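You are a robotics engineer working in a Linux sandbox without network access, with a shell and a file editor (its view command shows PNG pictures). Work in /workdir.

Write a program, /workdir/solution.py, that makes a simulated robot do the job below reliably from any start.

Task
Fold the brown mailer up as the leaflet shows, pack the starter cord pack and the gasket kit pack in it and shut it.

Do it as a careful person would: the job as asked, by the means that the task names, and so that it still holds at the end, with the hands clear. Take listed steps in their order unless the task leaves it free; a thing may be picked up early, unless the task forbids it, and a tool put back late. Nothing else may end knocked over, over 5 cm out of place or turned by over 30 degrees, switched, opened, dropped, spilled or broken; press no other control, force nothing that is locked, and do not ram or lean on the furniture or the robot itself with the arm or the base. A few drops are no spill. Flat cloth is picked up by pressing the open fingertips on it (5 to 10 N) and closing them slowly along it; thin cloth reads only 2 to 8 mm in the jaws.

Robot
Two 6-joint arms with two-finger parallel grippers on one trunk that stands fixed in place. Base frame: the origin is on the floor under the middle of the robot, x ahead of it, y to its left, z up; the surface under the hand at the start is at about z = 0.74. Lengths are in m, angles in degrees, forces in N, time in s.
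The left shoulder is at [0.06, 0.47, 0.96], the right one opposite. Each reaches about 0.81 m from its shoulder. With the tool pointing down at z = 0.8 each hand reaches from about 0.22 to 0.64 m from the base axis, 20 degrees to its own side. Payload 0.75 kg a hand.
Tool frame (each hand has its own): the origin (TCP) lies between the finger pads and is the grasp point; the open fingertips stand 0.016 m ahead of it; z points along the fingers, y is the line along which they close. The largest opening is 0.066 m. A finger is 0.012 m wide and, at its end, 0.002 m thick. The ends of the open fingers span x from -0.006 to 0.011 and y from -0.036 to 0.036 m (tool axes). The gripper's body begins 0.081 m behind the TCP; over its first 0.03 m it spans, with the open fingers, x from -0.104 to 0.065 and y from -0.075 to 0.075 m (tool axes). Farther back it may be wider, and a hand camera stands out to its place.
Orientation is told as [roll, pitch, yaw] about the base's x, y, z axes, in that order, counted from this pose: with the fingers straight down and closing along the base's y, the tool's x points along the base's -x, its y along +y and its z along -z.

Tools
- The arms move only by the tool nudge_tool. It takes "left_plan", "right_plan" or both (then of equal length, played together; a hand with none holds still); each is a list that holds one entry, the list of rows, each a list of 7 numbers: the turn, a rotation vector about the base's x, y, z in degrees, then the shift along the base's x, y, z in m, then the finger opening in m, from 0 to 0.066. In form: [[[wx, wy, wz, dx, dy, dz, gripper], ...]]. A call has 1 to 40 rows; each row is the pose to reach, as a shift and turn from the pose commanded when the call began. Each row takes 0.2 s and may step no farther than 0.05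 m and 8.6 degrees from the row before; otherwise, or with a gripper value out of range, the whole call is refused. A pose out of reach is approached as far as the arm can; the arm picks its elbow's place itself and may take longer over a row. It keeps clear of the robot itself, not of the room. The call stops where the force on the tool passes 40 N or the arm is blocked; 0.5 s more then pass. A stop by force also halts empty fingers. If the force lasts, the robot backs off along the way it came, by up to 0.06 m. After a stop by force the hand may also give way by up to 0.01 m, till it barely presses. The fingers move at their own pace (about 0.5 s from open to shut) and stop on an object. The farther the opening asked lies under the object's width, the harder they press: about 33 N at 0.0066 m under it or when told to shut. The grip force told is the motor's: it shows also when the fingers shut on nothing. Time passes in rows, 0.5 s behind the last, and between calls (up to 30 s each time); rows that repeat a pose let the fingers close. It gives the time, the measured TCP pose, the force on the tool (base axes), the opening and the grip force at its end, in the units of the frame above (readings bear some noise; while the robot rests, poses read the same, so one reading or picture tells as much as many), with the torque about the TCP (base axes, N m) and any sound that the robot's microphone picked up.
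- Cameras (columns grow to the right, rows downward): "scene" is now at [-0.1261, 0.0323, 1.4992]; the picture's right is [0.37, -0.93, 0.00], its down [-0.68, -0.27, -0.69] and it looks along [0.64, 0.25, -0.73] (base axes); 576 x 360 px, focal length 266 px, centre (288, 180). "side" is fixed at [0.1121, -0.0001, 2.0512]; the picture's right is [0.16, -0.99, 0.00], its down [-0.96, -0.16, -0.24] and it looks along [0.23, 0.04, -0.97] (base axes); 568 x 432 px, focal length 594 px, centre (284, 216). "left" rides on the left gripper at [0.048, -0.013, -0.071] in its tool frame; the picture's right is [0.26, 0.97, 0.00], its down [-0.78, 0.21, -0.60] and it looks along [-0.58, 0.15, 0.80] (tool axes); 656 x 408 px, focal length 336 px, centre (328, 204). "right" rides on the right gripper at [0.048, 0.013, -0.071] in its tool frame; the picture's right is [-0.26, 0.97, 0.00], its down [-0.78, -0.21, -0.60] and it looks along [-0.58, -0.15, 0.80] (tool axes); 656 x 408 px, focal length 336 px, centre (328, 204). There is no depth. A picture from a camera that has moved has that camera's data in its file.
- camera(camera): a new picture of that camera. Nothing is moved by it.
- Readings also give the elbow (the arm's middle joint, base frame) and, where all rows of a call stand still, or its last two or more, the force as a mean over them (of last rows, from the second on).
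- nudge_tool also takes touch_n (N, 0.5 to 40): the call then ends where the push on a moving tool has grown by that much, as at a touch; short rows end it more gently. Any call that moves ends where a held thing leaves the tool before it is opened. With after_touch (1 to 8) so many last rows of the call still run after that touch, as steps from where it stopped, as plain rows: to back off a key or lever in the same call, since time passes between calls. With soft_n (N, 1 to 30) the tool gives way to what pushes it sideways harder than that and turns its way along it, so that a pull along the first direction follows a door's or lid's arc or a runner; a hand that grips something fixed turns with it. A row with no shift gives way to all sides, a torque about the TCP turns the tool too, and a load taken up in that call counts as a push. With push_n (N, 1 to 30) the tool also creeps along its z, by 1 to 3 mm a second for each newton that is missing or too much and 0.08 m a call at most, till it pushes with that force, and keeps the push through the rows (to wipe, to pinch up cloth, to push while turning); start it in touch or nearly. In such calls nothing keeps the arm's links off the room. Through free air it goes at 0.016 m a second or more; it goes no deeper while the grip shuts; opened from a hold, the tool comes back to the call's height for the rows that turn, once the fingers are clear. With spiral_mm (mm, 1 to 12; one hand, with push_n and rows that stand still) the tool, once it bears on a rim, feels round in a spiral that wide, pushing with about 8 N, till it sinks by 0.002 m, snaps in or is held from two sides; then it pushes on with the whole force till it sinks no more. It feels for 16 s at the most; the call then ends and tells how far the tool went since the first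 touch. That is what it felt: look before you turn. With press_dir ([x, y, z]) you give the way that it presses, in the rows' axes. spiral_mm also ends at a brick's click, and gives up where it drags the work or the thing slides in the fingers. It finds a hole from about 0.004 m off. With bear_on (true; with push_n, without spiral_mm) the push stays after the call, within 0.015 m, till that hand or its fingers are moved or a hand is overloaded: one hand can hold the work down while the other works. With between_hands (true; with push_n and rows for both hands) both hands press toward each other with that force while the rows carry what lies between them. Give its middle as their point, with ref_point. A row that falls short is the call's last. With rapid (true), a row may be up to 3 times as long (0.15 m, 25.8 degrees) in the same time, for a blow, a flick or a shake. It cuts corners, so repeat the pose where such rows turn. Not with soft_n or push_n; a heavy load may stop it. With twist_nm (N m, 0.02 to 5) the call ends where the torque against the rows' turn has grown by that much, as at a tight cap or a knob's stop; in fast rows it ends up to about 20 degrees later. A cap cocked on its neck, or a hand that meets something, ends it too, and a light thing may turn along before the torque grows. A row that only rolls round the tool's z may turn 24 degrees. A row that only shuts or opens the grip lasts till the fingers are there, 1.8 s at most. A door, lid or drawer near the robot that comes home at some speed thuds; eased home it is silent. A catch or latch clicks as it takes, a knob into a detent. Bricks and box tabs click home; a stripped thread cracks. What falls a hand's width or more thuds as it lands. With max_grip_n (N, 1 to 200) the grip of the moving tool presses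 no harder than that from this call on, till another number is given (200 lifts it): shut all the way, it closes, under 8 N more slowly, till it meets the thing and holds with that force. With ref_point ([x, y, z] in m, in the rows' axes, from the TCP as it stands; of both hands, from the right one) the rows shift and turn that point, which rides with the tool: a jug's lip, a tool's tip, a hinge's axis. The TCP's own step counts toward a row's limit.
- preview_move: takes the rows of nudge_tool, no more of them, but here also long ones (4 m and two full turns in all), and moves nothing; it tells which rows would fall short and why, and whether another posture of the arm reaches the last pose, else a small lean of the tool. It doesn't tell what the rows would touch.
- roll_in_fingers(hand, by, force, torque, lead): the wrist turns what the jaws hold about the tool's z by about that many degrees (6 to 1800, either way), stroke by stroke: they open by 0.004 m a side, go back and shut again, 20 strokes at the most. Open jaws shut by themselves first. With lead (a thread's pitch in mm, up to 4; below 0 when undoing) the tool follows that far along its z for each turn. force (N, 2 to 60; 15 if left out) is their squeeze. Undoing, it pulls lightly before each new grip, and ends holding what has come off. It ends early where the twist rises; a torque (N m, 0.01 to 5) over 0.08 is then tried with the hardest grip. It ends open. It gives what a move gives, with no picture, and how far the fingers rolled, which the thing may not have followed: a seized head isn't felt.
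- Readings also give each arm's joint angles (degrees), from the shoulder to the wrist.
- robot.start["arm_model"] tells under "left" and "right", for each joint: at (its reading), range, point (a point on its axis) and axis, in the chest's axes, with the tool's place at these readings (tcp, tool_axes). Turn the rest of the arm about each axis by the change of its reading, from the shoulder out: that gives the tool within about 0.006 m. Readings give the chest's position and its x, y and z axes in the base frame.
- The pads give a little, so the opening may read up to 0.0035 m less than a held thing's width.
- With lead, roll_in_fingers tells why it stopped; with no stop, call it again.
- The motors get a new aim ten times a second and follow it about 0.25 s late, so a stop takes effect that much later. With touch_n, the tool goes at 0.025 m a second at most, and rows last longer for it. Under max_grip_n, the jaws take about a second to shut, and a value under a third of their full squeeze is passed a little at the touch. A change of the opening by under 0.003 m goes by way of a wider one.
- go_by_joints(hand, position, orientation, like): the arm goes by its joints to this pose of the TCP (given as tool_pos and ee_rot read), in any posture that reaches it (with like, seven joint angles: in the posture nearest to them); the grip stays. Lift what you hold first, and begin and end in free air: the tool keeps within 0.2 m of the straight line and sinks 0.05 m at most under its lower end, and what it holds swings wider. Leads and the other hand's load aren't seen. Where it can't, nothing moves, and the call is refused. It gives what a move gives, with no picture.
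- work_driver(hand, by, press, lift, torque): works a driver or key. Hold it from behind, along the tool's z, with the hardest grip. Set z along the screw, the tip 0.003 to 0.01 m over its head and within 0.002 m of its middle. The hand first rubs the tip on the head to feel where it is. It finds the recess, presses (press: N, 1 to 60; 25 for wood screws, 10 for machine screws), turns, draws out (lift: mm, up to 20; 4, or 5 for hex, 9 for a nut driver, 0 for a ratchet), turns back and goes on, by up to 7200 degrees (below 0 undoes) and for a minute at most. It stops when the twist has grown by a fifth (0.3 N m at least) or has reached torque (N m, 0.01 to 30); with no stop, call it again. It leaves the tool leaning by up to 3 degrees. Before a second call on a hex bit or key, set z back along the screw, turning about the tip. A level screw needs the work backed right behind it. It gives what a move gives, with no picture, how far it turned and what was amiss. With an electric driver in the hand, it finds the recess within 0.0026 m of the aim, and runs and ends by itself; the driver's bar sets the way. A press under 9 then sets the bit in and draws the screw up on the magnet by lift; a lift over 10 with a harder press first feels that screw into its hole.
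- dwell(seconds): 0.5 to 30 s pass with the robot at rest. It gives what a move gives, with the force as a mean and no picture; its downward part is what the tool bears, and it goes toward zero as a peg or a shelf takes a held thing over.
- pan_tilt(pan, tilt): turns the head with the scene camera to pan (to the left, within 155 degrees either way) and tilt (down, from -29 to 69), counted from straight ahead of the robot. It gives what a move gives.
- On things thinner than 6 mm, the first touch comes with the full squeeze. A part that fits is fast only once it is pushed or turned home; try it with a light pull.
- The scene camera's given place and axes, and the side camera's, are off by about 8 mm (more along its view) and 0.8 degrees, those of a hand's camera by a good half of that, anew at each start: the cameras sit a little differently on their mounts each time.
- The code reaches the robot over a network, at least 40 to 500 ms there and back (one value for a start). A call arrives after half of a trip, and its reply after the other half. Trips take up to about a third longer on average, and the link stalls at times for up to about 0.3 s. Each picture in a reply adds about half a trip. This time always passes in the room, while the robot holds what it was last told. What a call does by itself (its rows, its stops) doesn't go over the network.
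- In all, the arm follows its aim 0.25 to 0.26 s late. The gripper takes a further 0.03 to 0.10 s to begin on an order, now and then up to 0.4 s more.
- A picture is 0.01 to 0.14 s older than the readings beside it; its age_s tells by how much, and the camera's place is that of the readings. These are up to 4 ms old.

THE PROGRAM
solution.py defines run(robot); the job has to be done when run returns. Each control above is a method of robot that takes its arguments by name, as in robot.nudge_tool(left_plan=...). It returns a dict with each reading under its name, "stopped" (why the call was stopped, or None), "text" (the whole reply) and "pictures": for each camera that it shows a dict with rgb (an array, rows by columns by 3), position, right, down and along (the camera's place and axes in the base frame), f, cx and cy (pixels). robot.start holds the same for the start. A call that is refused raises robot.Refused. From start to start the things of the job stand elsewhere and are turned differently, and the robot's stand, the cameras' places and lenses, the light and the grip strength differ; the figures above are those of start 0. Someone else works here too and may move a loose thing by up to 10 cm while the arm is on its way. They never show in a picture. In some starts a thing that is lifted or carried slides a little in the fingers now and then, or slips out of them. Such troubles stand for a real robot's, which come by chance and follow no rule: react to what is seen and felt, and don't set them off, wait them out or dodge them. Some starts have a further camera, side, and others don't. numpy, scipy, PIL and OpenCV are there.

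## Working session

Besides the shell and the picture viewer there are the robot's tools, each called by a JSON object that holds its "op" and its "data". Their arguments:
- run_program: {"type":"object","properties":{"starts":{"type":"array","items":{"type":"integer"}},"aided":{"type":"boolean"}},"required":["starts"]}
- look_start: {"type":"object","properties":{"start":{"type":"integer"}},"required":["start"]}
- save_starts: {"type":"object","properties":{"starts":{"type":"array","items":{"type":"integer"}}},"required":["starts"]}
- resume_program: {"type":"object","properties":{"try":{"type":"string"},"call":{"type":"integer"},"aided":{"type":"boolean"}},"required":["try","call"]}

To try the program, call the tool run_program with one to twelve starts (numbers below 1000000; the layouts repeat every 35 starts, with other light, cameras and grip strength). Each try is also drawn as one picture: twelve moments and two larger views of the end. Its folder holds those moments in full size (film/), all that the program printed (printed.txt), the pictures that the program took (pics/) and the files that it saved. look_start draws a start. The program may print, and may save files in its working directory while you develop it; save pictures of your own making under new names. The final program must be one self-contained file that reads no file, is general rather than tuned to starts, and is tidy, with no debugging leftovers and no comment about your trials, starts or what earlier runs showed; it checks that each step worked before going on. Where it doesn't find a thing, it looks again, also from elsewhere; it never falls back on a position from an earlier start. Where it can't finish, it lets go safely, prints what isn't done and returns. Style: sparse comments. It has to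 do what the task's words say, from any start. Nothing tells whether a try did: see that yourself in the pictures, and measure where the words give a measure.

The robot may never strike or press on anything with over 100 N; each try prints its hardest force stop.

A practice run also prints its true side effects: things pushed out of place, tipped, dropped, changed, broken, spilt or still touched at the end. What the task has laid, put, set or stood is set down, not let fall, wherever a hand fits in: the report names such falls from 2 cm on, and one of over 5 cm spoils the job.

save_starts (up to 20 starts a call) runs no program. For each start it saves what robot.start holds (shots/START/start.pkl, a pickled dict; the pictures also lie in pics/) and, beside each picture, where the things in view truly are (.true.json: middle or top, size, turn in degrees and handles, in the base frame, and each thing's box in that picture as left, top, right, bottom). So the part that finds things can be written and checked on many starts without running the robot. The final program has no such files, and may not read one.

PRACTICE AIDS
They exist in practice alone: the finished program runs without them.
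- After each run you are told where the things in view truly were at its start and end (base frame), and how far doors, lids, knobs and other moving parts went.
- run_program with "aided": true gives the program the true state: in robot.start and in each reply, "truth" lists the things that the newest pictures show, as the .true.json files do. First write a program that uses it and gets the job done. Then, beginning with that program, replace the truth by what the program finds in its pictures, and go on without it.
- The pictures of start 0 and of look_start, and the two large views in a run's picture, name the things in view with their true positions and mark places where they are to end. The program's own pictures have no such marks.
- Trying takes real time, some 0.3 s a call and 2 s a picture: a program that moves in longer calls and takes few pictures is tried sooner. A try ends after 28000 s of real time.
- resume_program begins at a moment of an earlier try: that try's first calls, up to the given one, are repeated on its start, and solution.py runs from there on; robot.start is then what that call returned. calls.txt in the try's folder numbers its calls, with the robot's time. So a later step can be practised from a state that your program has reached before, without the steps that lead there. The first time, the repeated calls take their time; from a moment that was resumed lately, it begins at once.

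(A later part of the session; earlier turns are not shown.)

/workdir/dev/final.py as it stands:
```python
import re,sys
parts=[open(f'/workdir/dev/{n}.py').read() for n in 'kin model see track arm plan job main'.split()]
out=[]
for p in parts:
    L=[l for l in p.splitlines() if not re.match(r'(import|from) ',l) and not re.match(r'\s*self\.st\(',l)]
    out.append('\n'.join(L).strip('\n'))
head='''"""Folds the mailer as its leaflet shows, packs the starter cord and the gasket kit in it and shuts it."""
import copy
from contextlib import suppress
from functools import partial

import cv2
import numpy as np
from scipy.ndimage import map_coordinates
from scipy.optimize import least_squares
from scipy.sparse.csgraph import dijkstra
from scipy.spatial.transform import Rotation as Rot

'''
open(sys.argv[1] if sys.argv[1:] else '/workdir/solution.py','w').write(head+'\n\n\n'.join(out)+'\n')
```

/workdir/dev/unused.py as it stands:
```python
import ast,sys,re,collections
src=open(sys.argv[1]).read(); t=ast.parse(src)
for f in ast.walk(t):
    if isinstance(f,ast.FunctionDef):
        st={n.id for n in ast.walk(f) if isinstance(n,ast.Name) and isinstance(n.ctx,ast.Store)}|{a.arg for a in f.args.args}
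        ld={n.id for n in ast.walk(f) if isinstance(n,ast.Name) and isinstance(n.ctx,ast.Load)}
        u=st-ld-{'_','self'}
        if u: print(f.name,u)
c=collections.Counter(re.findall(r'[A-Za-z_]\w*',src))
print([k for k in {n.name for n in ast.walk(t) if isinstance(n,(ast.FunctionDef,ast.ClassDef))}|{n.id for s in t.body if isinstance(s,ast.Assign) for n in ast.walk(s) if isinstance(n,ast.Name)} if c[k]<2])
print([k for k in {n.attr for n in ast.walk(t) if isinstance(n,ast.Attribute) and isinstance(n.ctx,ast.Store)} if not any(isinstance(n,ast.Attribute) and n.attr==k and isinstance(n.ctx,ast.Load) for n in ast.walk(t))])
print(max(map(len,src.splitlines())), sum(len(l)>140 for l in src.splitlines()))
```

```bash
cd /workdir/dev; diff ../keep/dev_088/job.py job.py; diff ../keep/dev_088/main.py main.py; for f in kin model see track arm plan; do diff -q ../keep/dev_088/$f.py $f.py; done
```

```text
8a9,10
> UPRIGHT = 85.2
> SPRUNG = (42, 3, 16)
312c314,315
<         self.go(s, [handle(at(t), t) for t in [first, *np.arange(OVERFOLD[e], first, -8)[::-1]]], step=0.01, turn=6)
---
>         over = OVERFOLD[e]
>         self.go(s, [handle(at(t), t) for t in [first, *np.arange(over, first, -8)[::-1]]], step=0.01, turn=6)
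314,315c317,327
<         self.rig.wait(10)
<         self.go(s, [handle(at(180), t) for t in np.linspace(OVERFOLD[e], 108, 6)[1:]], step=0.01, turn=6)
---
>         self.rig.wait(6)
>         # the crease is folded all the way once the ears bear on the side flaps and hold the hand up
>         for lower in (0.003, 0.006, 0.009, 0.012):
>             if arm.at[2, 3] - arm.aim[2, 3] > 0.0042:
>                 break
>             self.go(s, shift(handle(at(over), over), -lower * UP), step=0.001)
>             self.rig.wait(4)
>             self.st(s, f"lower{lower} lag {(arm.at[2, 3] - arm.aim[2, 3]) * 1000:.1f}")
>         self.rig.wait(5)
>         self.st(s, f"held lag {(arm.at[2, 3] - arm.aim[2, 3]) * 1000:.1f}")
>         self.go(s, [handle(at(180), t) for t in np.linspace(over, 108, 6)[1:]], step=0.01, turn=6)
431c443
<             expect(42, 3, 16)
---
>             expect(*SPRUNG)
432a445,447
>             # pictures tell the sum of these angles better than their shares
>             if np.abs(self.flap(s) - SPRUNG).max() < 12:
>                 expect(*SPRUNG)
434c449
<             # the upper of the two close creases yields only to a push right next to them
---
>             # the upper of the two close creases yields only to a push right next to them that wipes away from them
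437c452,453
<             through([T(a, 0.048) for a in np.linspace(now, up, 5)] + [T(a, 0.048, force=7) for a in np.linspace(up, over, 7)[1:]], hold=5)
---
>             wipe = [T(up + (over - up) * t, 0.048 - 0.006 * t, force=7) for t in np.linspace(0, 1, 7)[1:]]
>             through([T(a, 0.048) for a in np.linspace(now, up, 5)] + wipe, hold=5)
440c456
<             expect(48, 21, now[2])
---
>             expect(47, 34, now[2])
55c55
<         aslant = np.array([0.338, 0.02 * m, 35 * m])
---
>         aslant, ahead = np.array([[0.338, 0.02 * m, 35 * m], [0.4, -0.01 * m, 9 * m]])
62c62,63
<                 self.until(lambda: self.near(aslant, 0.03, 9) or self.angles["back"] > 15, lambda: self.slide(-m, aslant))
---
>                 handy = aslant + (ahead - aslant) * max(self.angles["back"] - 20, 0) / 120
>                 self.until(lambda: self.near(handy, 0.03, 9), lambda: self.slide(-m, handy))
66c67
<             places = ([0.352, 0.008 * m, 42 * m], aslant) if e < 0 else (place(self.B), [0.4, -0.01 * m, 9 * m])
---
>             places = ([0.352, 0.008 * m, 42 * m], aslant) if e < 0 else (place(self.B), ahead)
69a71
>         self.until(lambda: self.angles[WALL[e]] > UPRIGHT, action, WALL[e], ear_of(e, e * m), ready=ready, tries=2, needed=False)
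```

```bash
cd /workdir/dev; python3 final.py; python3 unused.py ../solution.py; OMP_NUM_THREADS=1 timeout 500 python3 mock.py | tail -20; md5sum ../solution.py; wc ../solution.py; cat main.py
```

```text
['run']
[]
164 13
The mailer is folded, packed and shut.
mock 691 calls 1079 s sim, 72 s real
fdba666e008ede1d947c9721d968395a  ../solution.py
 1675 10822 81871 ../solution.py


class Packer(Job):
    """The job's steps, each tried till the pictures show it done."""

    slant = 1

    def until(self, done, action, *creases, ready=None, tries=4, needed=True):
        """Repeats an action, looking at the given creases after each try, till it has had its effect."""
        for _ in range(tries):
            if done():
                return
            if ready:
                ready()
            try:
                action()
                mishap = False
            except Failed as trouble:
                print("Trying again:", trouble)
                self.withdraw()
                mishap = True
            self.review(*creases, thorough=mishap)
            for s in self.packs if self.angles["lid"] < 20 else ():
                self.spot(s)
        if needed and not done():
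            raise Failed("several tries had no effect")

    def withdraw(self):
        """Sets down what is carried, and takes the working hands off the mailer."""
        if self.carried and self.arms[self.carried].gap > 0.04:
            with suppress(Failed):
                self.put_back(self.carried)
        self.carried = None
        for s, arm in self.arms.items():
            if s not in self.holding and np.abs(arm.q - REST).max() > 4:
                with suppress(Failed):
                    self.rig.move(**{arm.name: arm.aim}, grip={arm.name: min(OPEN, arm.gap + 0.025)}, hold=2, max_grip_n=200)
                    self.rig.move(**{arm.name: back_off(arm.aim, 0.05)})

    def find_packs(self):
        for s in NAME:
            self.search(s)

    def clear_table(self):
        reach = max(apply(F, SLABS[k].corners)[:, 1].max() for k, F in placed(self.B, self.angles).items())
        x, y, _ = place(self.packs[1])
        self.until(lambda: self.packs[1][1, 3] > 0.37, lambda: self.park(1, np.clip(x, 0.33, 0.48), max(0.4, reach + 0.075)))
        y = min(-0.295, self.packs[-1][1, 3])
        self.until(lambda: self.packs[-1][1, 3] < (-0.285 if self.packs[-1][0, 3] > 0.51 else -0.36), lambda: self.park(-1, 0.525, y))

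    def raise_wall(self, e):
        if e < 0:
            self.slant = 1 if place(self.B)[2] > 0 else -1
        m = self.slant
        aslant, ahead = np.array([[0.338, 0.02 * m, 35 * m], [0.4, -0.01 * m, 9 * m]])

        def ready():
            self.clear_table()
            if e < 0:
                self.until(lambda: self.near(aslant, 0.015, 6) or self.angles["front"] > 15, lambda: self.drag(aslant))
            else:
                handy = aslant + (ahead - aslant) * max(self.angles["back"] - 20, 0) / 120
                self.until(lambda: self.near(handy, 0.03, 9), lambda: self.slide(-m, handy))

        def action():
            # the front wall's far ear has to rise clear of the robot's plate, with the lid short of the leaflet
            places = ([0.352, 0.008 * m, 42 * m], aslant) if e < 0 else (place(self.B), ahead)
            self.wall(e, e * m, *np.array(places))

        self.until(lambda: self.angles[WALL[e]] > 75, action, WALL[e], ear_of(e, e * m), ready=ready, tries=7)
        self.until(lambda: self.angles[WALL[e]] > UPRIGHT, action, WALL[e], ear_of(e, e * m), ready=ready, tries=2, needed=False)

    def centre(self):
        def action():
            y = self.B[1, 3]
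            self.slide(-self.slant if abs(y) < 0.03 else int(np.sign(y)), HOME)

        self.until(lambda: self.near(HOME, 0.018, 5), action)

    def make_room(self):
        self.clear_table()
        self.centre()

    def ears(self):
        for s in (-1, 1):
            for e in (1, -1):
                self.until(lambda: self.angles[ear_of(e, s)] > 78, lambda: self.ear(e, s), ear_of(e, s), WALL[e], ready=self.make_room)

    def square(self):
        for e in (-1, 1):
            self.until(lambda: self.angles[WALL[e]] > 84, lambda: self.straighten(e, 1), WALL[e], ready=self.make_room, tries=2, needed=False)

    def roll(self, s):
        def rolled():
            return self.flap(s)[0] > 82 and self.flap(s).sum() > 250

        clicks = self.rig.clicks + 2
        self.until(lambda: rolled() and self.rig.clicks >= clicks, lambda: self.side(s, clicks), FLAP[s][0], ready=self.make_room, tries=6, needed=False)
        if not rolled():
            raise Failed("the side doesn't stay in")
        if self.rig.clicks < clicks:
            print(f"The {NAME[s]} side stays in, but its tabs weren't heard to click.")

    def packed(self, s):
        """Whether the pack lies in its half of the mailer, clear of where the wings and the tuck flap go."""
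        x, y, _ = apply(inv(self.B) @ self.packs[s], SLABS[s].corners).T
        return -0.049 < x.min() and x.max() < 0.062 and -0.006 < (s * y).min() and (s * y).max() < 0.078

    def put_in(self, s):
        def ready():
            self.centre()
            self.search(s)

        self.until(lambda: s in self.laid and self.packed(s) and self.spot(s), lambda: self.pack(s), ready=ready, tries=5, needed=False)
        if not (self.spot(s) and self.packed(s)):
            raise Failed("the pack didn't get into its place")

    def crease(self):
        self.until(lambda: self.angles["tuck"] > 45, self.crease_tuck, "tuck", ready=self.centre)

    def close(self):
        def closed():
            return self.angles["lid"] > 87 and min(self.angles["wingL"], self.angles["wingR"]) > 50

        self.until(closed, self.shut, "lid", "wingL", "wingR", ready=lambda: self.angles["lid"] > 20 or self.centre(), tries=5)

    def steps(self):
        return [("find the mailer", self.survey), ("find the packs", self.find_packs),
                ("raise the front wall", lambda: self.raise_wall(-1)), ("raise the back wall", lambda: self.raise_wall(1)),
                ("fold the ears in", self.ears), ("square the walls", self.square),
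                ("roll the left side", lambda: self.roll(1)), ("roll the right side", lambda: self.roll(-1)),
                ("pack the starter cord", lambda: self.put_in(1)), ("pack the gasket kit", lambda: self.put_in(-1)),
                ("crease the tuck flap", self.crease), ("shut the lid", self.close)]


def run(robot):
    packer = Packer(Rig(robot))
    steps = packer.steps()
    try:
        while steps:
            steps[0][1]()
            steps.pop(0)
        print("The mailer is folded, packed and shut.")
    except Exception as trouble:
        print(f"Stopped: {trouble}. Not done: {', '.join(name for name, _ in steps)}.")
        with suppress(Failed, robot.Refused):
            packer.withdraw()
        for s in (1, -1) * 2:
            with suppress(Failed, robot.Refused):
                packer.rest(s)
```

```bash
cd /workdir; cp solution.py keep/final_095.py; mkdir -p keep/dev_095; cp dev/{kin,model,see,track,arm,plan,job,main,dev}.py keep/dev_095/; sed -n '/def wall(/,/def ear(/p' solution.py; df -h /workdir | tail -1; free -g
```

```text
    def wall(self, e, s, start, goal):
        """Raises the back (e = 1) or front wall by the ear on side s, while taking the mailer from the start to the goal."""
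        wall, ear, arm = WALL[e], ear_of(e, s), self.arms[s]

        def handle(B, t, bend=None):
            R = tool([-e * sin(38), -s * cos(38), 0], [0, 0, e * s])
            bend = np.interp(t, [0, 30, 60, 90, 120, 160], [steep, 38, 22, 0, -18, -30]) if bend is None else bend
            return B @ fold({wall: t, ear: bend})[ear] @ pose(np.array([96 * e, 129 * s, 0]) / 1000, R)

        def under(y, z):
            return tip_at(self.point(88 * e, y * s, z), H[:3, :3], OPEN, -e * s)

        def at(t):
            return flat(*(start + (goal - start) * np.clip((t - first - 20) / max(120 - first, 20), 0, 1)))

        first = self.angles[wall] if self.angles[wall] > 15 else 0
        # a flatter ear leaves the wrist more room to roll
        steep = next((b for b in (50, 47) if abs(arm.joints_for(handle(self.B, 0, b))[5]) < 166), 44)
        if first:
            H = handle(self.B, first, max(self.angles[ear], np.interp(first, [15, 60], [35, -10])))
            self.fly(s, back_off(H, 0.06), 0.05)
            self.confirm()
            self.go(s, H, step=0.015)
        else:
            if -s not in self.holding:
                self.hold(-s, self.point(30 * e, -35 * s, 3), leaning(self.way(0.2 + 0.1 * e, s), 20 + 5 * e, self.way(-1, 0)))
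                self.observe()
            if self.angles[ear] < 14:
                self.lift(s, self.point(82 * e, 141.5 * s, 0), self.way(0, -s), 0.0515, self.way(-1, 0), 7)
                self.angles[ear] = 23
                self.observe(ear)
                if self.angles[ear] < 8:
                    raise Failed("the ear stayed flat")
            H = handle(self.B, 0)
            self.fly(s, under(170, 50), OPEN)
            self.go(s, [under(155, 7), under(132, 6), shift(H, e * s * H[:3, 1] * 0.031)], step=0.01)
        self.go(s, [H], [0], step=0.006, hold=3)
        if arm.gap < 0.001:
            raise Failed("the fingers missed the ear")
        self.rest(-s)
        over = OVERFOLD[e]
        self.go(s, [handle(at(t), t) for t in [first, *np.arange(over, first, -8)[::-1]]], step=0.01, turn=6)
        self.rig.wait(6)
        # the crease is folded all the way once the ears bear on the side flaps and hold the hand up
        for lower in (0.003, 0.006, 0.009, 0.012):
            if arm.at[2, 3] - arm.aim[2, 3] > 0.0042:
                break
            self.go(s, shift(handle(at(over), over), -lower * UP), step=0.001)
            self.rig.wait(4)
        self.rig.wait(5)
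        self.go(s, [handle(at(180), t) for t in np.linspace(over, 108, 6)[1:]], step=0.01, turn=6)
        H = handle(at(180), 108)
        self.go(s, H, 0.04, hold=2)
        self.go(s, back_off(H, 0.06))
        self.B = at(180)
        self.angles.update({wall: 86, ear: 0, ear_of(e, -s): -9})

    def slide(self, s, goal):
        """Slides the mailer to the goal by its front wall."""
        grip = fold(self.angles)["front"] @ pose(np.array([-108, 35 * s, 0]) / 1000, tool([1, 0, 0], [0, 0, s]))
        self.rest(-s)
        self.fly(s, back_off(self.B @ grip, 0.05), 0.04)
        self.confirm()
        self.go(s, self.B @ grip, step=0.015)
        self.go(s, self.B @ grip, 0, hold=3)
        self.B = flat(*goal)
        self.go(s, self.B @ grip, step=0.012, turn=5)
        self.go(s, self.B @ grip, 0.03, hold=2)
        self.go(s, back_off(self.B @ grip, 0.05))

    def hold_inside(self, s):
        if s not in self.holding:
            self.rest(-s)
            self.hold(s, self.point(-15, 25 * s, 3), leaning(self.way(0, -s), 24, self.way(1, 0)))
            self.observe()

    def ear(self, e, s):
/dev/vda        252G  8.1G   74G  10% /
               total        used        free      shared  buff/cache   available
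Mem:               3           0           3           0           0           3
Swap:              0           0           0
```

{"op": "run_program", "data": {"starts": [17502,17505,17511,17514,17517,17520,17523,17526,17529,17532,21022,21013]}}

```text
start 17502: the program ran to its end; ended at 1064 s after 520 calls; force stops 0; side effects: none; picture: runs/095_start17502/film.png
truly, at the start (base frame, m): brown mailer middle [0.338, 0.032, 0.741], turned -91.0 degrees; starter cord pack middle [0.521, 0.374, 0.749], turned -152.0 degrees; brown mailer inside top [0.342, 0.032, 0.743], turned -91.0 degrees; gasket kit pack middle [0.534, -0.236, 0.749], turned 174.0 degrees; brown mailer left inner wall middle [0.343, 0.226, 0.741], turned to 0.0 degrees (shut 90.0, open 0.0); brown mailer left wall top middle [0.342, 0.191, 0.741], turned to 0.0 degrees (shut 90.0, open 0.0); brown mailer left outer wall middle [0.341, 0.157, 0.741], turned to -0.0 degrees (shut 90.0, open 0.0); brown mailer right front ear middle [0.249, -0.081, 0.741], turned to -0.0 degrees (shut 90.0, open 0.0); brown mailer left back ear middle [0.427, 0.145, 0.741], turned to 0.0 degrees (shut 90.0, open 0.0); brown mailer right outer wall middle [0.335, -0.093, 0.741], turned to -0.0 degrees (shut 90.0, open 0.0); brown mailer left front ear middle [0.254, 0.149, 0.741], turned to -0.0 degrees (shut 90.0, open 0.0); brown mailer right wall top middle [0.334, -0.128, 0.741], turned to 0.0 degrees (shut 90.0, open 0.0); brown mailer front wall middle [0.25, 0.034, 0.741], turned to 0.0 degrees (shut 90.0, open 0.0); brown mailer right inner wall middle [0.334, -0.162, 0.741], turned to 0.0 degrees (shut 90.0, open 0.0); brown mailer right back ear middle [0.422, -0.085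, 0.741], turned to 0.0 degrees (shut 90.0, open 0.0); brown mailer left lid wing middle [0.515, 0.133, 0.741], turned to 0.0 degrees (shut 90.0, open 0.0)
truly, at the end (base frame, m): brown mailer middle [0.383, 0.0, 0.741], turned -91.0 degrees; starter cord pack middle [0.387, 0.032, 0.752], turned 178.0 degrees; brown mailer inside top [0.387, 0.0, 0.743], turned -91.0 degrees; gasket kit pack middle [0.386, -0.033, 0.752], turned 177.0 degrees; brown mailer left wall top middle [0.385, 0.09, 0.805], turned to 80.5 degrees (shut 90.0, open 0.0); brown mailer right wall top middle [0.38, -0.09, 0.805], turned to 80.9 degrees (shut 90.0, open 0.0); brown mailer left front ear middle [0.351, 0.091, 0.773], turned to 89.5 degrees (shut 90.0, open 0.0); brown mailer left outer wall middle [0.385, 0.093, 0.773], turned to 89.6 degrees (shut 90.0, open 0.0); brown mailer right outer wall middle [0.38, -0.093, 0.773], turned to 89.6 degrees (shut 90.0, open 0.0); brown mailer right front ear middle [0.347, -0.089, 0.773], turned to 89.5 degrees (shut 90.0, open 0.0); brown mailer left lid wing middle [0.386, 0.082, 0.779], turned to 89.1 degrees (shut 90.0, open 0.0); brown mailer left inner wall middle [0.385, 0.086, 0.775], turned to 98.7 degrees (shut 90.0, open 0.0); brown mailer right lid wing middle [0.382, -0.082, 0.779], turned to 89.0 degrees (shut 90.0, open 0.0); brown mailer right inner wall middle [0.38, -0.086, 0.775], turned to 98.4 degrees (shut 90.0, open 0.0); brown mailer right back ear middle [0.411, -0.091, 0.771], turned to 89.5 degrees (shut 90.0, open 0.0); brown mailer left back ear middle [0.416, 0.089, 0.771], turned to 89.5 degrees (shut 90.0, open 0.0)
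truly, parts that move: brown mailer left inner wall turns from 90 (shut) to 0 (open) degrees: 0 at the start, -0.1 to 110.7 on the way, 98.7 at the end; brown mailer left wall top turns from 90 (shut) to 0 (open) degrees: 0 at the start, -1.4 to 97.9 on the way, 80.5 at the end; brown mailer left outer wall turns from 90 (shut) to 0 (open) degrees: -0 at the start, -0 to 90.4 on the way, 89.6 at the end; brown mailer right front ear turns from 90 (shut) to 0 (open) degrees: -0 at the start, -21 to 155 on the way, 89.5 at the end; brown mailer left back ear turns from 90 (shut) to 0 (open) degrees: 0 at the start, -28.5 to 154 on the way, 89.5 at the end; brown mailer right outer wall turns from 90 (shut) to 0 (open) degrees: -0 at the start, -0 to 90.4 on the way, 89.6 at the end; brown mailer left front ear turns from 90 (shut) to 0 (open) degrees: -0 at the start, -26.5 to 152.7 on the way, 89.5 at the end; brown mailer right wall top turns from 90 (shut) to 0 (open) degrees: 0 at the start, 0 to 97.9 on the way, 80.9 at the end
The mailer is folded, packed and shut.

start 17505: the program ran to its end; ended at 1171 s after 571 calls; force stops 2, the hardest at 40 N; side effects: none; picture: runs/095_start17505/film.png
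truly, at the start (base frame, m): brown mailer middle [0.342, 0.07, 0.741], turned -118.0 degrees; starter cord pack middle [0.516, 0.373, 0.749], turned -113.0 degrees; brown mailer inside top [0.346, 0.068, 0.743], turned -118.0 degrees; gasket kit pack middle [0.533, -0.25, 0.749], turned 72.0 degrees; brown mailer left inner wall middle [0.433, 0.242, 0.741], turned to 0.0 degrees (shut 90.0, open 0.0); brown mailer left wall top middle [0.417, 0.211, 0.741], turned to 0.0 degrees (shut 90.0, open 0.0); brown mailer left front ear middle [0.319, 0.212, 0.741], turned to -0.0 degrees (shut 90.0, open 0.0); brown mailer left outer wall middle [0.401, 0.18, 0.741], turned to -0.0 degrees (shut 90.0, open 0.0); brown mailer left back ear middle [0.473, 0.131, 0.741], turned to 0.0 degrees (shut 90.0, open 0.0); brown mailer front wall middle [0.265, 0.111, 0.741], turned to 0.0 degrees (shut 90.0, open 0.0); brown mailer back wall middle [0.42, 0.029, 0.741], turned to -0.0 degrees (shut 90.0, open 0.0); brown mailer left lid wing middle [0.546, 0.081, 0.741], turned to 0.0 degrees (shut 90.0, open 0.0); brown mailer lid middle [0.497, -0.012, 0.741], turned to -0.0 degrees (shut 90.0, open 0.0); brown mailer right front ear middle [0.212, 0.009, 0.741], turned to -0.0 degrees (shut 90.0, open 0.0); brown mailer right outer wall middle [0.284, -0.041, 0.741], turned to -0.0 degrees (shut 90.0, open 0.0); brown mailer right back ear middle [0.365, -0.072, 0.741], turned to 0.0 degrees (shut 90.0, open 0.0)
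truly, at the end (base frame, m): brown mailer middle [0.393, 0.01, 0.741], turned -91.0 degrees; starter cord pack middle [0.396, 0.043, 0.752], turned 178.0 degrees; brown mailer inside top [0.397, 0.01, 0.743], turned -91.0 degrees; gasket kit pack middle [0.398, -0.022, 0.752], turned -1.0 degrees; brown mailer left wall top middle [0.395, 0.1, 0.805], turned to 80.9 degrees (shut 90.0, open 0.0); brown mailer right wall top middle [0.391, -0.08, 0.805], turned to 80.2 degrees (shut 90.0, open 0.0); brown mailer left front ear middle [0.361, 0.101, 0.773], turned to 89.5 degrees (shut 90.0, open 0.0); brown mailer left outer wall middle [0.395, 0.103, 0.773], turned to 89.6 degrees (shut 90.0, open 0.0); brown mailer left lid wing middle [0.396, 0.092, 0.779], turned to 89.0 degrees (shut 90.0, open 0.0); brown mailer left inner wall middle [0.395, 0.096, 0.775], turned to 98.4 degrees (shut 90.0, open 0.0); brown mailer left back ear middle [0.426, 0.099, 0.771], turned to 89.5 degrees (shut 90.0, open 0.0); brown mailer right outer wall middle [0.391, -0.084, 0.773], turned to 89.6 degrees (shut 90.0, open 0.0); brown mailer right front ear middle [0.358, -0.08, 0.773], turned to 89.5 degrees (shut 90.0, open 0.0); brown mailer right lid wing middle [0.392, -0.073, 0.779], turned to 89.1 degrees (shut 90.0, open 0.0); brown mailer right inner wall middle [0.391, -0.077, 0.775], turned to 99.1 degrees (shut 90.0, open 0.0); brown mailer right back ear middle [0.422, -0.081, 0.771], turned to 89.5 degrees (shut 90.0, open 0.0)
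truly, parts that move: brown mailer left inner wall turns from 90 (shut) to 0 (open) degrees: 0 at the start, -0.5 to 108.9 on the way, 98.4 at the end; brown mailer left wall top turns from 90 (shut) to 0 (open) degrees: 0 at the start, -0.4 to 97.2 on the way, 80.9 at the end; brown mailer left front ear turns from 90 (shut) to 0 (open) degrees: -0 at the start, -25.3 to 152.9 on the way, 89.5 at the end; brown mailer left outer wall turns from 90 (shut) to 0 (open) degrees: -0 at the start, -0 to 90.3 on the way, 89.6 at the end; brown mailer left back ear turns from 90 (shut) to 0 (open) degrees: 0 at the start, -23.7 to 154.5 on the way, 89.5 at the end; brown mailer front wall turns from 90 (shut) to 0 (open) degrees: 0 at the start, 0 to 144.6 on the way, 85.8 at the end; brown mailer back wall turns from 90 (shut) to 0 (open) degrees: -0 at the start, -0 to 146.3 on the way, 91.2 at the end; brown mailer left lid wing turns from 90 (shut) to 0 (open) degrees: 0 at the start, 0 to 95.2 on the way, 89 at the end
Trying again: the fingers missed the pack
Trying again: the left hand can't reach [0.48 0.4  0.82]
Trying again: the left hand can't reach [0.48 0.4  0.82]
The mailer is folded, packed and shut.

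start 17511: the program ran to its end; ended at 1074 s after 556 calls; force stops 0; side effects: none; picture: runs/095_start17511/film.png
truly, at the start (base frame, m): brown mailer middle [0.375, 0.126, 0.741], turned -129.0 degrees; starter cord pack middle [0.436, 0.475, 0.749], turned 180.0 degrees; brown mailer inside top [0.378, 0.124, 0.743], turned -129.0 degrees; gasket kit pack middle [0.459, -0.276, 0.749], turned -50.0 degrees; brown mailer left inner wall middle [0.498, 0.277, 0.741], turned to 0.0 degrees (shut 90.0, open 0.0); brown mailer left wall top middle [0.477, 0.25, 0.741], turned to 0.0 degrees (shut 90.0, open 0.0); brown mailer left front ear middle [0.381, 0.27, 0.741], turned to -0.0 degrees (shut 90.0, open 0.0); brown mailer left outer wall middle [0.455, 0.223, 0.741], turned to -0.0 degrees (shut 90.0, open 0.0); brown mailer right inner wall middle [0.252, -0.024, 0.741], turned to 0.0 degrees (shut 90.0, open 0.0); brown mailer left back ear middle [0.515, 0.16, 0.741], turned to 0.0 degrees (shut 90.0, open 0.0); brown mailer right wall top middle [0.274, 0.003, 0.741], turned to 0.0 degrees (shut 90.0, open 0.0); brown mailer right outer wall middle [0.296, 0.03, 0.741], turned to -0.0 degrees (shut 90.0, open 0.0); brown mailer right back ear middle [0.37, -0.017, 0.741], turned to 0.0 degrees (shut 90.0, open 0.0); brown mailer front wall middle [0.308, 0.182, 0.741], turned to 0.0 degrees (shut 90.0, open 0.0); brown mailer right lid wing middle [0.444, -0.066, 0.741], turned to 0.0 degrees (shut 90.0, open 0.0); brown mailer right front ear middle [0.236, 0.092, 0.741], turned to -0.0 degrees (shut 90.0, open 0.0)
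truly, at the end (base frame, m): brown mailer middle [0.399, 0.002, 0.741], turned -90.0 degrees; starter cord pack middle [0.4, 0.036, 0.752], turned 0.0 degrees; brown mailer inside top [0.403, 0.002, 0.743], turned -90.0 degrees; gasket kit pack middle [0.404, -0.029, 0.752], turned 0.0 degrees; brown mailer left wall top middle [0.398, 0.092, 0.805], turned to 80.3 degrees (shut 90.0, open 0.0); brown mailer right wall top middle [0.399, -0.088, 0.805], turned to 79.8 degrees (shut 90.0, open 0.0); brown mailer left front ear middle [0.365, 0.092, 0.773], turned to 89.5 degrees (shut 90.0, open 0.0); brown mailer left outer wall middle [0.398, 0.096, 0.773], turned to 89.6 degrees (shut 90.0, open 0.0); brown mailer left lid wing middle [0.401, 0.084, 0.779], turned to 89.0 degrees (shut 90.0, open 0.0); brown mailer left inner wall middle [0.399, 0.088, 0.775], turned to 99.0 degrees (shut 90.0, open 0.0); brown mailer right front ear middle [0.366, -0.088, 0.773], turned to 89.5 degrees (shut 90.0, open 0.0); brown mailer right outer wall middle [0.399, -0.091, 0.773], turned to 89.6 degrees (shut 90.0, open 0.0); brown mailer left back ear middle [0.43, 0.092, 0.772], turned to 89.5 degrees (shut 90.0, open 0.0); brown mailer right lid wing middle [0.402, -0.08, 0.779], turned to 89.0 degrees (shut 90.0, open 0.0); brown mailer right inner wall middle [0.399, -0.084, 0.775], turned to 99.4 degrees (shut 90.0, open 0.0); brown mailer lid middle [0.401, 0.002, 0.802], turned to 92.6 degrees (shut 90.0, open 0.0)
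truly, parts that move: brown mailer left inner wall turns from 90 (shut) to 0 (open) degrees: 0 at the start, -0.2 to 109.2 on the way, 99 at the end; brown mailer left wall top turns from 90 (shut) to 0 (open) degrees: 0 at the start, -1.4 to 97.2 on the way, 80.3 at the end; brown mailer left front ear turns from 90 (shut) to 0 (open) degrees: -0 at the start, -25.5 to 153.4 on the way, 89.5 at the end; brown mailer left outer wall turns from 90 (shut) to 0 (open) degrees: -0 at the start, -0 to 89.9 on the way, 89.6 at the end; brown mailer right inner wall turns from 90 (shut) to 0 (open) degrees: 0 at the start, -0.1 to 108.4 on the way, 99.4 at the end; brown mailer left back ear turns from 90 (shut) to 0 (open) degrees: 0 at the start, -24.1 to 155.4 on the way, 89.5 at the end; brown mailer right wall top turns from 90 (shut) to 0 (open) degrees: 0 at the start, -0.1 to 97.7 on the way, 79.8 at the end; brown mailer right outer wall turns from 90 (shut) to 0 (open) degrees: -0 at the start, -0 to 90.3 on the way, 89.6 at the end
Trying again: the mailer doesn't look as expected
The mailer is folded, packed and shut.

start 17514: the program ran to its end; ended at 1158 s after 532 calls; force stops 1, the hardest at 40 N; side effects: none; picture: runs/095_start17514/film.png
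truly, at the start (base frame, m): brown mailer middle [0.347, 0.136, 0.741], turned -59.0 degrees; starter cord pack middle [0.473, 0.421, 0.749], turned 56.0 degrees; brown mailer inside top [0.35, 0.138, 0.743], turned -59.0 degrees; gasket kit pack middle [0.374, -0.292, 0.749], turned 172.0 degrees; brown mailer right front ear middle [0.331, -0.007, 0.741], turned to -0.0 degrees (shut 90.0, open 0.0); brown mailer right inner wall middle [0.445, -0.031, 0.741], turned to 0.0 degrees (shut 90.0, open 0.0); brown mailer right wall top middle [0.428, -0.002, 0.741], turned to 0.0 degrees (shut 90.0, open 0.0); brown mailer right outer wall middle [0.41, 0.028, 0.741], turned to -0.0 degrees (shut 90.0, open 0.0); brown mailer front wall middle [0.271, 0.092, 0.741], turned to 0.0 degrees (shut 90.0, open 0.0); brown mailer right back ear middle [0.48, 0.081, 0.741], turned to 0.0 degrees (shut 90.0, open 0.0); brown mailer left lid wing middle [0.444, 0.316, 0.741], turned to 0.0 degrees (shut 90.0, open 0.0); brown mailer left back ear middle [0.363, 0.279, 0.741], turned to 0.0 degrees (shut 90.0, open 0.0); brown mailer back wall middle [0.423, 0.181, 0.741], turned to -0.0 degrees (shut 90.0, open 0.0); brown mailer lid middle [0.497, 0.225, 0.741], turned to -0.0 degrees (shut 90.0, open 0.0); brown mailer left wall top middle [0.266, 0.274, 0.741], turned to 0.0 degrees (shut 90.0, open 0.0); brown mailer left inner wall middle [0.248, 0.303, 0.741], turned to 0.0 degrees (shut 90.0, open 0.0)
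truly, at the end (base frame, m): brown mailer middle [0.397, 0.003, 0.741], turned -91.0 degrees; starter cord pack middle [0.402, 0.034, 0.752], turned 0.0 degrees; brown mailer inside top [0.401, 0.002, 0.743], turned -91.0 degrees; gasket kit pack middle [0.404, -0.03, 0.752], turned 179.0 degrees; brown mailer left wall top middle [0.398, 0.093, 0.805], turned to 80.3 degrees (shut 90.0, open 0.0); brown mailer right wall top middle [0.396, -0.088, 0.805], turned to 79.8 degrees (shut 90.0, open 0.0); brown mailer left front ear middle [0.365, 0.093, 0.773], turned to 89.5 degrees (shut 90.0, open 0.0); brown mailer left outer wall middle [0.398, 0.096, 0.773], turned to 89.6 degrees (shut 90.0, open 0.0); brown mailer left lid wing middle [0.401, 0.085, 0.779], turned to 89.0 degrees (shut 90.0, open 0.0); brown mailer left inner wall middle [0.398, 0.089, 0.775], turned to 98.9 degrees (shut 90.0, open 0.0); brown mailer right front ear middle [0.363, -0.087, 0.773], turned to 89.5 degrees (shut 90.0, open 0.0); brown mailer right outer wall middle [0.396, -0.091, 0.773], turned to 89.6 degrees (shut 90.0, open 0.0); brown mailer left back ear middle [0.43, 0.092, 0.772], turned to 89.5 degrees (shut 90.0, open 0.0); brown mailer right lid wing middle [0.4, -0.08, 0.779], turned to 89.0 degrees (shut 90.0, open 0.0); brown mailer right inner wall middle [0.396, -0.084, 0.775], turned to 99.4 degrees (shut 90.0, open 0.0); brown mailer right back ear middle [0.428, -0.088, 0.772], turned to 89.5 degrees (shut 90.0, open 0.0)
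truly, parts that move: brown mailer right front ear turns from 90 (shut) to 0 (open) degrees: -0 at the start, -26.2 to 150 on the way, 89.5 at the end; brown mailer right inner wall turns from 90 (shut) to 0 (open) degrees: 0 at the start, -0.1 to 110.9 on the way, 99.4 at the end; brown mailer right wall top turns from 90 (shut) to 0 (open) degrees: 0 at the start, -0.1 to 97.3 on the way, 79.8 at the end; brown mailer right outer wall turns from 90 (shut) to 0 (open) degrees: -0 at the start, -0 to 90.3 on the way, 89.6 at the end; brown mailer front wall turns from 90 (shut) to 0 (open) degrees: 0 at the start, 0 to 144.9 on the way, 86.3 at the end; brown mailer right back ear turns from 90 (shut) to 0 (open) degrees: 0 at the start, -27.8 to 155.6 on the way, 89.5 at the end; brown mailer left lid wing turns from 90 (shut) to 0 (open) degrees: 0 at the start, 0 to 96.7 on the way, 89 at the end; brown mailer left back ear turns from 90 (shut) to 0 (open) degrees: 0 at the start, -28.1 to 156.1 on the way, 89.5 at the end
The mailer is folded, packed and shut.

start 17517: the program ran to its end; ended at 1114 s after 553 calls; force stops 2, the hardest at 49 N; side effects: none; picture: runs/095_start17517/film.png
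truly, at the start (base frame, m): brown mailer middle [0.292, -0.048, 0.741], turned -87.0 degrees; starter cord pack middle [0.353, 0.34, 0.749], turned 175.0 degrees; brown mailer inside top [0.296, -0.048, 0.743], turned -87.0 degrees; gasket kit pack middle [0.443, -0.237, 0.749], turned -179.0 degrees; brown mailer left inner wall middle [0.281, 0.146, 0.741], turned to 0.0 degrees (shut 90.0, open 0.0); brown mailer left wall top middle [0.283, 0.112, 0.741], turned to 0.0 degrees (shut 90.0, open 0.0); brown mailer right back ear middle [0.385, -0.158, 0.741], turned to 0.0 degrees (shut 90.0, open 0.0); brown mailer left outer wall middle [0.285, 0.077, 0.741], turned to -0.0 degrees (shut 90.0, open 0.0); brown mailer right wall top middle [0.301, -0.207, 0.741], turned to 0.0 degrees (shut 90.0, open 0.0); brown mailer left back ear middle [0.372, 0.072, 0.741], turned to 0.0 degrees (shut 90.0, open 0.0); brown mailer right outer wall middle [0.299, -0.173, 0.741], turned to -0.0 degrees (shut 90.0, open 0.0); brown mailer right inner wall middle [0.303, -0.242, 0.741], turned to 0.0 degrees (shut 90.0, open 0.0); brown mailer right lid wing middle [0.473, -0.143, 0.741], turned to 0.0 degrees (shut 90.0, open 0.0); brown mailer left front ear middle [0.199, 0.062, 0.741], turned to -0.0 degrees (shut 90.0, open 0.0); brown mailer left lid wing middle [0.461, 0.067, 0.741], turned to 0.0 degrees (shut 90.0, open 0.0); brown mailer right front ear middle [0.212, -0.167, 0.741], turned to -0.0 degrees (shut 90.0, open 0.0)
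truly, at the end (base frame, m): brown mailer middle [0.391, 0.008, 0.741], turned -92.0 degrees; starter cord pack middle [0.393, 0.041, 0.752], turned 179.0 degrees; brown mailer inside top [0.395, 0.008, 0.743], turned -92.0 degrees; gasket kit pack middle [0.394, -0.023, 0.752], turned 178.0 degrees; brown mailer left wall top middle [0.393, 0.098, 0.805], turned to 80.0 degrees (shut 90.0, open 0.0); brown mailer right wall top middle [0.388, -0.082, 0.805], turned to 79.9 degrees (shut 90.0, open 0.0); brown mailer left front ear middle [0.359, 0.099, 0.773], turned to 89.5 degrees (shut 90.0, open 0.0); brown mailer left outer wall middle [0.393, 0.101, 0.773], turned to 89.6 degrees (shut 90.0, open 0.0); brown mailer left lid wing middle [0.397, 0.09, 0.779], turned to 89.0 degrees (shut 90.0, open 0.0); brown mailer left inner wall middle [0.393, 0.094, 0.775], turned to 99.3 degrees (shut 90.0, open 0.0); brown mailer left back ear middle [0.426, 0.097, 0.773], turned to 89.5 degrees (shut 90.0, open 0.0); brown mailer right outer wall middle [0.388, -0.086, 0.773], turned to 89.6 degrees (shut 90.0, open 0.0); brown mailer right front ear middle [0.354, -0.081, 0.773], turned to 89.5 degrees (shut 90.0, open 0.0); brown mailer right lid wing middle [0.393, -0.075, 0.779], turned to 89.0 degrees (shut 90.0, open 0.0); brown mailer right inner wall middle [0.388, -0.078, 0.775], turned to 99.3 degrees (shut 90.0, open 0.0); brown mailer right back ear middle [0.421, -0.083, 0.773], turned to 89.5 degrees (shut 90.0, open 0.0)
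truly, parts that move: brown mailer left inner wall turns from 90 (shut) to 0 (open) degrees: 0 at the start, 0 to 108.4 on the way, 99.3 at the end; brown mailer left wall top turns from 90 (shut) to 0 (open) degrees: 0 at the start, -1.5 to 93.4 on the way, 80 at the end; brown mailer right back ear turns from 90 (shut) to 0 (open) degrees: 0 at the start, -24.4 to 152.8 on the way, 89.5 at the end; brown mailer left outer wall turns from 90 (shut) to 0 (open) degrees: -0 at the start, -0 to 91.8 on the way, 89.6 at the end; brown mailer right wall top turns from 90 (shut) to 0 (open) degrees: 0 at the start, -0.2 to 93.8 on the way, 79.9 at the end; brown mailer left back ear turns from 90 (shut) to 0 (open) degrees: 0 at the start, -26.1 to 155.3 on the way, 89.5 at the end; brown mailer right outer wall turns from 90 (shut) to 0 (open) degrees: -0 at the start, -0 to 90.3 on the way, 89.6 at the end; brown mailer right inner wall turns from 90 (shut) to 0 (open) degrees: 0 at the start, -0.2 to 110.4 on the way, 99.3 at the end
Trying again: the side didn't roll over
The mailer is folded, packed and shut.

start 17520: the program ran to its end; ended at 1216 s after 537 calls; force stops 1, the hardest at 40 N; side effects: none; picture: runs/095_start17520/film.png
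truly, at the start (base frame, m): brown mailer middle [0.335, 0.236, 0.741], turned -112.0 degrees; starter cord pack middle [0.507, 0.418, 0.749], turned -91.0 degrees; brown mailer inside top [0.338, 0.234, 0.743], turned -112.0 degrees; gasket kit pack middle [0.328, -0.175, 0.749], turned 166.0 degrees; brown mailer right inner wall middle [0.263, 0.056, 0.741], turned to 0.0 degrees (shut 90.0, open 0.0); brown mailer right wall top middle [0.275, 0.087, 0.741], turned to 0.0 degrees (shut 90.0, open 0.0); brown mailer right outer wall middle [0.288, 0.12, 0.741], turned to -0.0 degrees (shut 90.0, open 0.0); brown mailer right back ear middle [0.373, 0.097, 0.741], turned to 0.0 degrees (shut 90.0, open 0.0); brown mailer right front ear middle [0.212, 0.161, 0.741], turned to -0.0 degrees (shut 90.0, open 0.0); brown mailer left wall top middle [0.394, 0.384, 0.741], turned to 0.0 degrees (shut 90.0, open 0.0); brown mailer left outer wall middle [0.381, 0.352, 0.741], turned to -0.0 degrees (shut 90.0, open 0.0); brown mailer left inner wall middle [0.407, 0.416, 0.741], turned to 0.0 degrees (shut 90.0, open 0.0); brown mailer left front ear middle [0.297, 0.375, 0.741], turned to -0.0 degrees (shut 90.0, open 0.0); brown mailer right lid wing middle [0.458, 0.073, 0.741], turned to 0.0 degrees (shut 90.0, open 0.0); brown mailer left back ear middle [0.458, 0.31, 0.741], turned to 0.0 degrees (shut 90.0, open 0.0); brown mailer back wall middle [0.417, 0.203, 0.741], turned to -0.0 degrees (shut 90.0, open 0.0)
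truly, at the end (base frame, m): brown mailer middle [0.397, -0.001, 0.741], turned -88.0 degrees; starter cord pack middle [0.397, 0.032, 0.752], turned -178.0 degrees; gasket kit pack middle [0.404, -0.033, 0.752], turned -178.0 degrees; brown mailer left wall top middle [0.394, 0.089, 0.805], turned to 80.6 degrees (shut 90.0, open 0.0); brown mailer right wall top middle [0.401, -0.091, 0.805], turned to 80.8 degrees (shut 90.0, open 0.0); brown mailer right front ear middle [0.367, -0.092, 0.773], turned to 89.5 degrees (shut 90.0, open 0.0); brown mailer left front ear middle [0.36, 0.088, 0.773], turned to 89.5 degrees (shut 90.0, open 0.0); brown mailer left outer wall middle [0.394, 0.093, 0.773], turned to 89.6 degrees (shut 90.0, open 0.0); brown mailer right outer wall middle [0.401, -0.094, 0.773], turned to 89.6 degrees (shut 90.0, open 0.0); brown mailer left lid wing middle [0.398, 0.082, 0.779], turned to 89.0 degrees (shut 90.0, open 0.0); brown mailer left inner wall middle [0.394, 0.086, 0.775], turned to 98.7 degrees (shut 90.0, open 0.0); brown mailer right lid wing middle [0.404, -0.083, 0.779], turned to 89.0 degrees (shut 90.0, open 0.0); brown mailer right inner wall middle [0.401, -0.087, 0.775], turned to 98.4 degrees (shut 90.0, open 0.0); brown mailer left back ear middle [0.426, 0.091, 0.772], turned to 89.5 degrees (shut 90.0, open 0.0); brown mailer right back ear middle [0.433, -0.089, 0.772], turned to 89.5 degrees (shut 90.0, open 0.0); brown mailer lid middle [0.4, -0.001, 0.802], turned to 93.7 degrees (shut 90.0, open 0.0)
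truly, parts that move: brown mailer right inner wall turns from 90 (shut) to 0 (open) degrees: 0 at the start, 0 to 108.9 on the way, 98.4 at the end; brown mailer right wall top turns from 90 (shut) to 0 (open) degrees: 0 at the start, -0.4 to 97.4 on the way, 80.8 at the end; brown mailer right outer wall turns from 90 (shut) to 0 (open) degrees: -0 at the start, -0.1 to 90.4 on the way, 89.6 at the end; brown mailer right back ear turns from 90 (shut) to 0 (open) degrees: 0 at the start, -24.8 to 153.2 on the way, 89.5 at the end; brown mailer right front ear turns from 90 (shut) to 0 (open) degrees: -0 at the start, -16.9 to 151 on the way, 89.5 at the end; brown mailer left wall top turns from 90 (shut) to 0 (open) degrees: 0 at the start, -1.1 to 97.5 on the way, 80.6 at the end; brown mailer left outer wall turns from 90 (shut) to 0 (open) degrees: -0 at the start, -0.1 to 90.4 on the way, 89.6 at the end; brown mailer left inner wall turns from 90 (shut) to 0 (open) degrees: 0 at the start, -0.1 to 108.5 on the way, 98.7 at the end
The mailer is folded, packed and shut.

start 17523: the program ran to its end; ended at 985 s after 535 calls; force stops 0; side effects: none; picture: runs/095_start17523/film.png
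truly, at the start (base frame, m): brown mailer middle [0.366, 0.088, 0.741], turned -110.0 degrees; starter cord pack middle [0.311, 0.389, 0.749], turned -178.0 degrees; brown mailer inside top [0.37, 0.087, 0.743], turned -110.0 degrees; gasket kit pack middle [0.499, -0.178, 0.749], turned 3.0 degrees; brown mailer right wall top middle [0.31, -0.062, 0.741], turned to 0.0 degrees (shut 90.0, open 0.0); brown mailer right inner wall middle [0.298, -0.094, 0.741], turned to 0.0 degrees (shut 90.0, open 0.0); brown mailer right outer wall middle [0.322, -0.029, 0.741], turned to -0.0 degrees (shut 90.0, open 0.0); brown mailer right back ear middle [0.407, -0.05, 0.741], turned to 0.0 degrees (shut 90.0, open 0.0); brown mailer right front ear middle [0.245, 0.011, 0.741], turned to -0.0 degrees (shut 90.0, open 0.0); brown mailer right lid wing middle [0.493, -0.072, 0.741], turned to 0.0 degrees (shut 90.0, open 0.0); brown mailer back wall middle [0.449, 0.057, 0.741], turned to -0.0 degrees (shut 90.0, open 0.0); brown mailer left inner wall middle [0.434, 0.27, 0.741], turned to 0.0 degrees (shut 90.0, open 0.0); brown mailer front wall middle [0.284, 0.119, 0.741], turned to 0.0 degrees (shut 90.0, open 0.0); brown mailer left wall top middle [0.422, 0.238, 0.741], turned to 0.0 degrees (shut 90.0, open 0.0); brown mailer left front ear middle [0.325, 0.226, 0.741], turned to -0.0 degrees (shut 90.0, open 0.0); brown mailer lid middle [0.529, 0.027, 0.741], turned to -0.0 degrees (shut 90.0, open 0.0)
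truly, at the end (base frame, m): brown mailer middle [0.377, 0.014, 0.741], turned -91.0 degrees; starter cord pack middle [0.38, 0.046, 0.752], turned 178.0 degrees; brown mailer inside top [0.381, 0.014, 0.743], turned -91.0 degrees; gasket kit pack middle [0.38, -0.016, 0.752], turned -1.0 degrees; brown mailer left wall top middle [0.378, 0.104, 0.805], turned to 79.3 degrees (shut 90.0, open 0.0); brown mailer right wall top middle [0.376, -0.076, 0.805], turned to 80.9 degrees (shut 90.0, open 0.0); brown mailer left front ear middle [0.343, 0.104, 0.774], turned to 89.5 degrees (shut 90.0, open 0.0); brown mailer left outer wall middle [0.378, 0.107, 0.773], turned to 89.6 degrees (shut 90.0, open 0.0); brown mailer left lid wing middle [0.379, 0.096, 0.779], turned to 89.1 degrees (shut 90.0, open 0.0); brown mailer left inner wall middle [0.378, 0.1, 0.775], turned to 100.0 degrees (shut 90.0, open 0.0); brown mailer left back ear middle [0.409, 0.104, 0.771], turned to 89.5 degrees (shut 90.0, open 0.0); brown mailer right outer wall middle [0.376, -0.08, 0.773], turned to 89.6 degrees (shut 90.0, open 0.0); brown mailer right front ear middle [0.342, -0.076, 0.774], turned to 89.5 degrees (shut 90.0, open 0.0); brown mailer right lid wing middle [0.377, -0.068, 0.779], turned to 89.0 degrees (shut 90.0, open 0.0); brown mailer right inner wall middle [0.376, -0.073, 0.775], turned to 98.4 degrees (shut 90.0, open 0.0); brown mailer right back ear middle [0.407, -0.077, 0.771], turned to 89.5 degrees (shut 90.0, open 0.0)
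truly, parts that move: brown mailer right wall top turns from 90 (shut) to 0 (open) degrees: 0 at the start, 0 to 97.8 on the way, 80.9 at the end; brown mailer right inner wall turns from 90 (shut) to 0 (open) degrees: 0 at the start, 0 to 110.9 on the way, 98.4 at the end; brown mailer right outer wall turns from 90 (shut) to 0 (open) degrees: -0 at the start, -0.1 to 90.4 on the way, 89.6 at the end; brown mailer right back ear turns from 90 (shut) to 0 (open) degrees: 0 at the start, -28.7 to 154.9 on the way, 89.5 at the end; brown mailer right front ear turns from 90 (shut) to 0 (open) degrees: -0 at the start, -20.4 to 152.5 on the way, 89.5 at the end; brown mailer right lid wing turns from 90 (shut) to 0 (open) degrees: 0 at the start, 0 to 92.7 on the way, 89 at the end; brown mailer back wall turns from 90 (shut) to 0 (open) degrees: -0 at the start, -0 to 148 on the way, 90.9 at the end; brown mailer left inner wall turns from 90 (shut) to 0 (open) degrees: 0 at the start, 0 to 112 on the way, 100 at the end
Trying again: the left hand was stopped
The mailer is folded, packed and shut.

start 17526: the program ran to its end; ended at 1159 s after 521 calls; force stops 0; side effects: none; picture: runs/095_start17526/film.png
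truly, at the start (base frame, m): brown mailer middle [0.355, 0.064, 0.741], turned -57.0 degrees; starter cord pack middle [0.414, 0.405, 0.749], turned -93.0 degrees; brown mailer inside top [0.358, 0.067, 0.743], turned -57.0 degrees; gasket kit pack middle [0.484, -0.224, 0.749], turned 150.0 degrees; brown mailer left back ear middle [0.365, 0.208, 0.741], turned to 0.0 degrees (shut 90.0, open 0.0); brown mailer left outer wall middle [0.287, 0.169, 0.741], turned to -0.0 degrees (shut 90.0, open 0.0); brown mailer left lid wing middle [0.444, 0.248, 0.741], turned to 0.0 degrees (shut 90.0, open 0.0); brown mailer left wall top middle [0.268, 0.199, 0.741], turned to 0.0 degrees (shut 90.0, open 0.0); brown mailer left inner wall middle [0.249, 0.227, 0.741], turned to 0.0 degrees (shut 90.0, open 0.0); brown mailer back wall middle [0.429, 0.113, 0.741], turned to -0.0 degrees (shut 90.0, open 0.0); brown mailer lid middle [0.501, 0.16, 0.741], turned to -0.0 degrees (shut 90.0, open 0.0); brown mailer left front ear middle [0.22, 0.114, 0.741], turned to -0.0 degrees (shut 90.0, open 0.0); brown mailer right front ear middle [0.345, -0.079, 0.741], turned to -0.0 degrees (shut 90.0, open 0.0); brown mailer front wall middle [0.281, 0.017, 0.741], turned to 0.0 degrees (shut 90.0, open 0.0); brown mailer tuck flap middle [0.571, 0.205, 0.741], turned to -0.0 degrees (shut 90.0, open 0.0); brown mailer right outer wall middle [0.423, -0.04, 0.741], turned to -0.0 degrees (shut 90.0, open 0.0)
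truly, at the end (base frame, m): brown mailer middle [0.39, 0.005, 0.741], turned -92.0 degrees; starter cord pack middle [0.392, 0.038, 0.752], turned 178.0 degrees; gasket kit pack middle [0.393, -0.026, 0.752], turned 179.0 degrees; brown mailer left wall top middle [0.392, 0.095, 0.805], turned to 80.6 degrees (shut 90.0, open 0.0); brown mailer right wall top middle [0.387, -0.086, 0.805], turned to 80.9 degrees (shut 90.0, open 0.0); brown mailer left front ear middle [0.358, 0.096, 0.774], turned to 89.5 degrees (shut 90.0, open 0.0); brown mailer left outer wall middle [0.392, 0.098, 0.773], turned to 89.6 degrees (shut 90.0, open 0.0); brown mailer left lid wing middle [0.394, 0.087, 0.779], turned to 89.0 degrees (shut 90.0, open 0.0); brown mailer left inner wall middle [0.392, 0.091, 0.775], turned to 98.7 degrees (shut 90.0, open 0.0); brown mailer right outer wall middle [0.387, -0.089, 0.773], turned to 89.6 degrees (shut 90.0, open 0.0); brown mailer right front ear middle [0.353, -0.085, 0.774], turned to 89.5 degrees (shut 90.0, open 0.0); brown mailer right lid wing middle [0.389, -0.078, 0.779], turned to 89.0 degrees (shut 90.0, open 0.0); brown mailer left back ear middle [0.423, 0.094, 0.772], turned to 89.5 degrees (shut 90.0, open 0.0); brown mailer right inner wall middle [0.387, -0.082, 0.775], turned to 98.4 degrees (shut 90.0, open 0.0); brown mailer right back ear middle [0.418, -0.086, 0.772], turned to 89.5 degrees (shut 90.0, open 0.0); brown mailer lid middle [0.391, 0.005, 0.802], turned to 92.1 degrees (shut 90.0, open 0.0)
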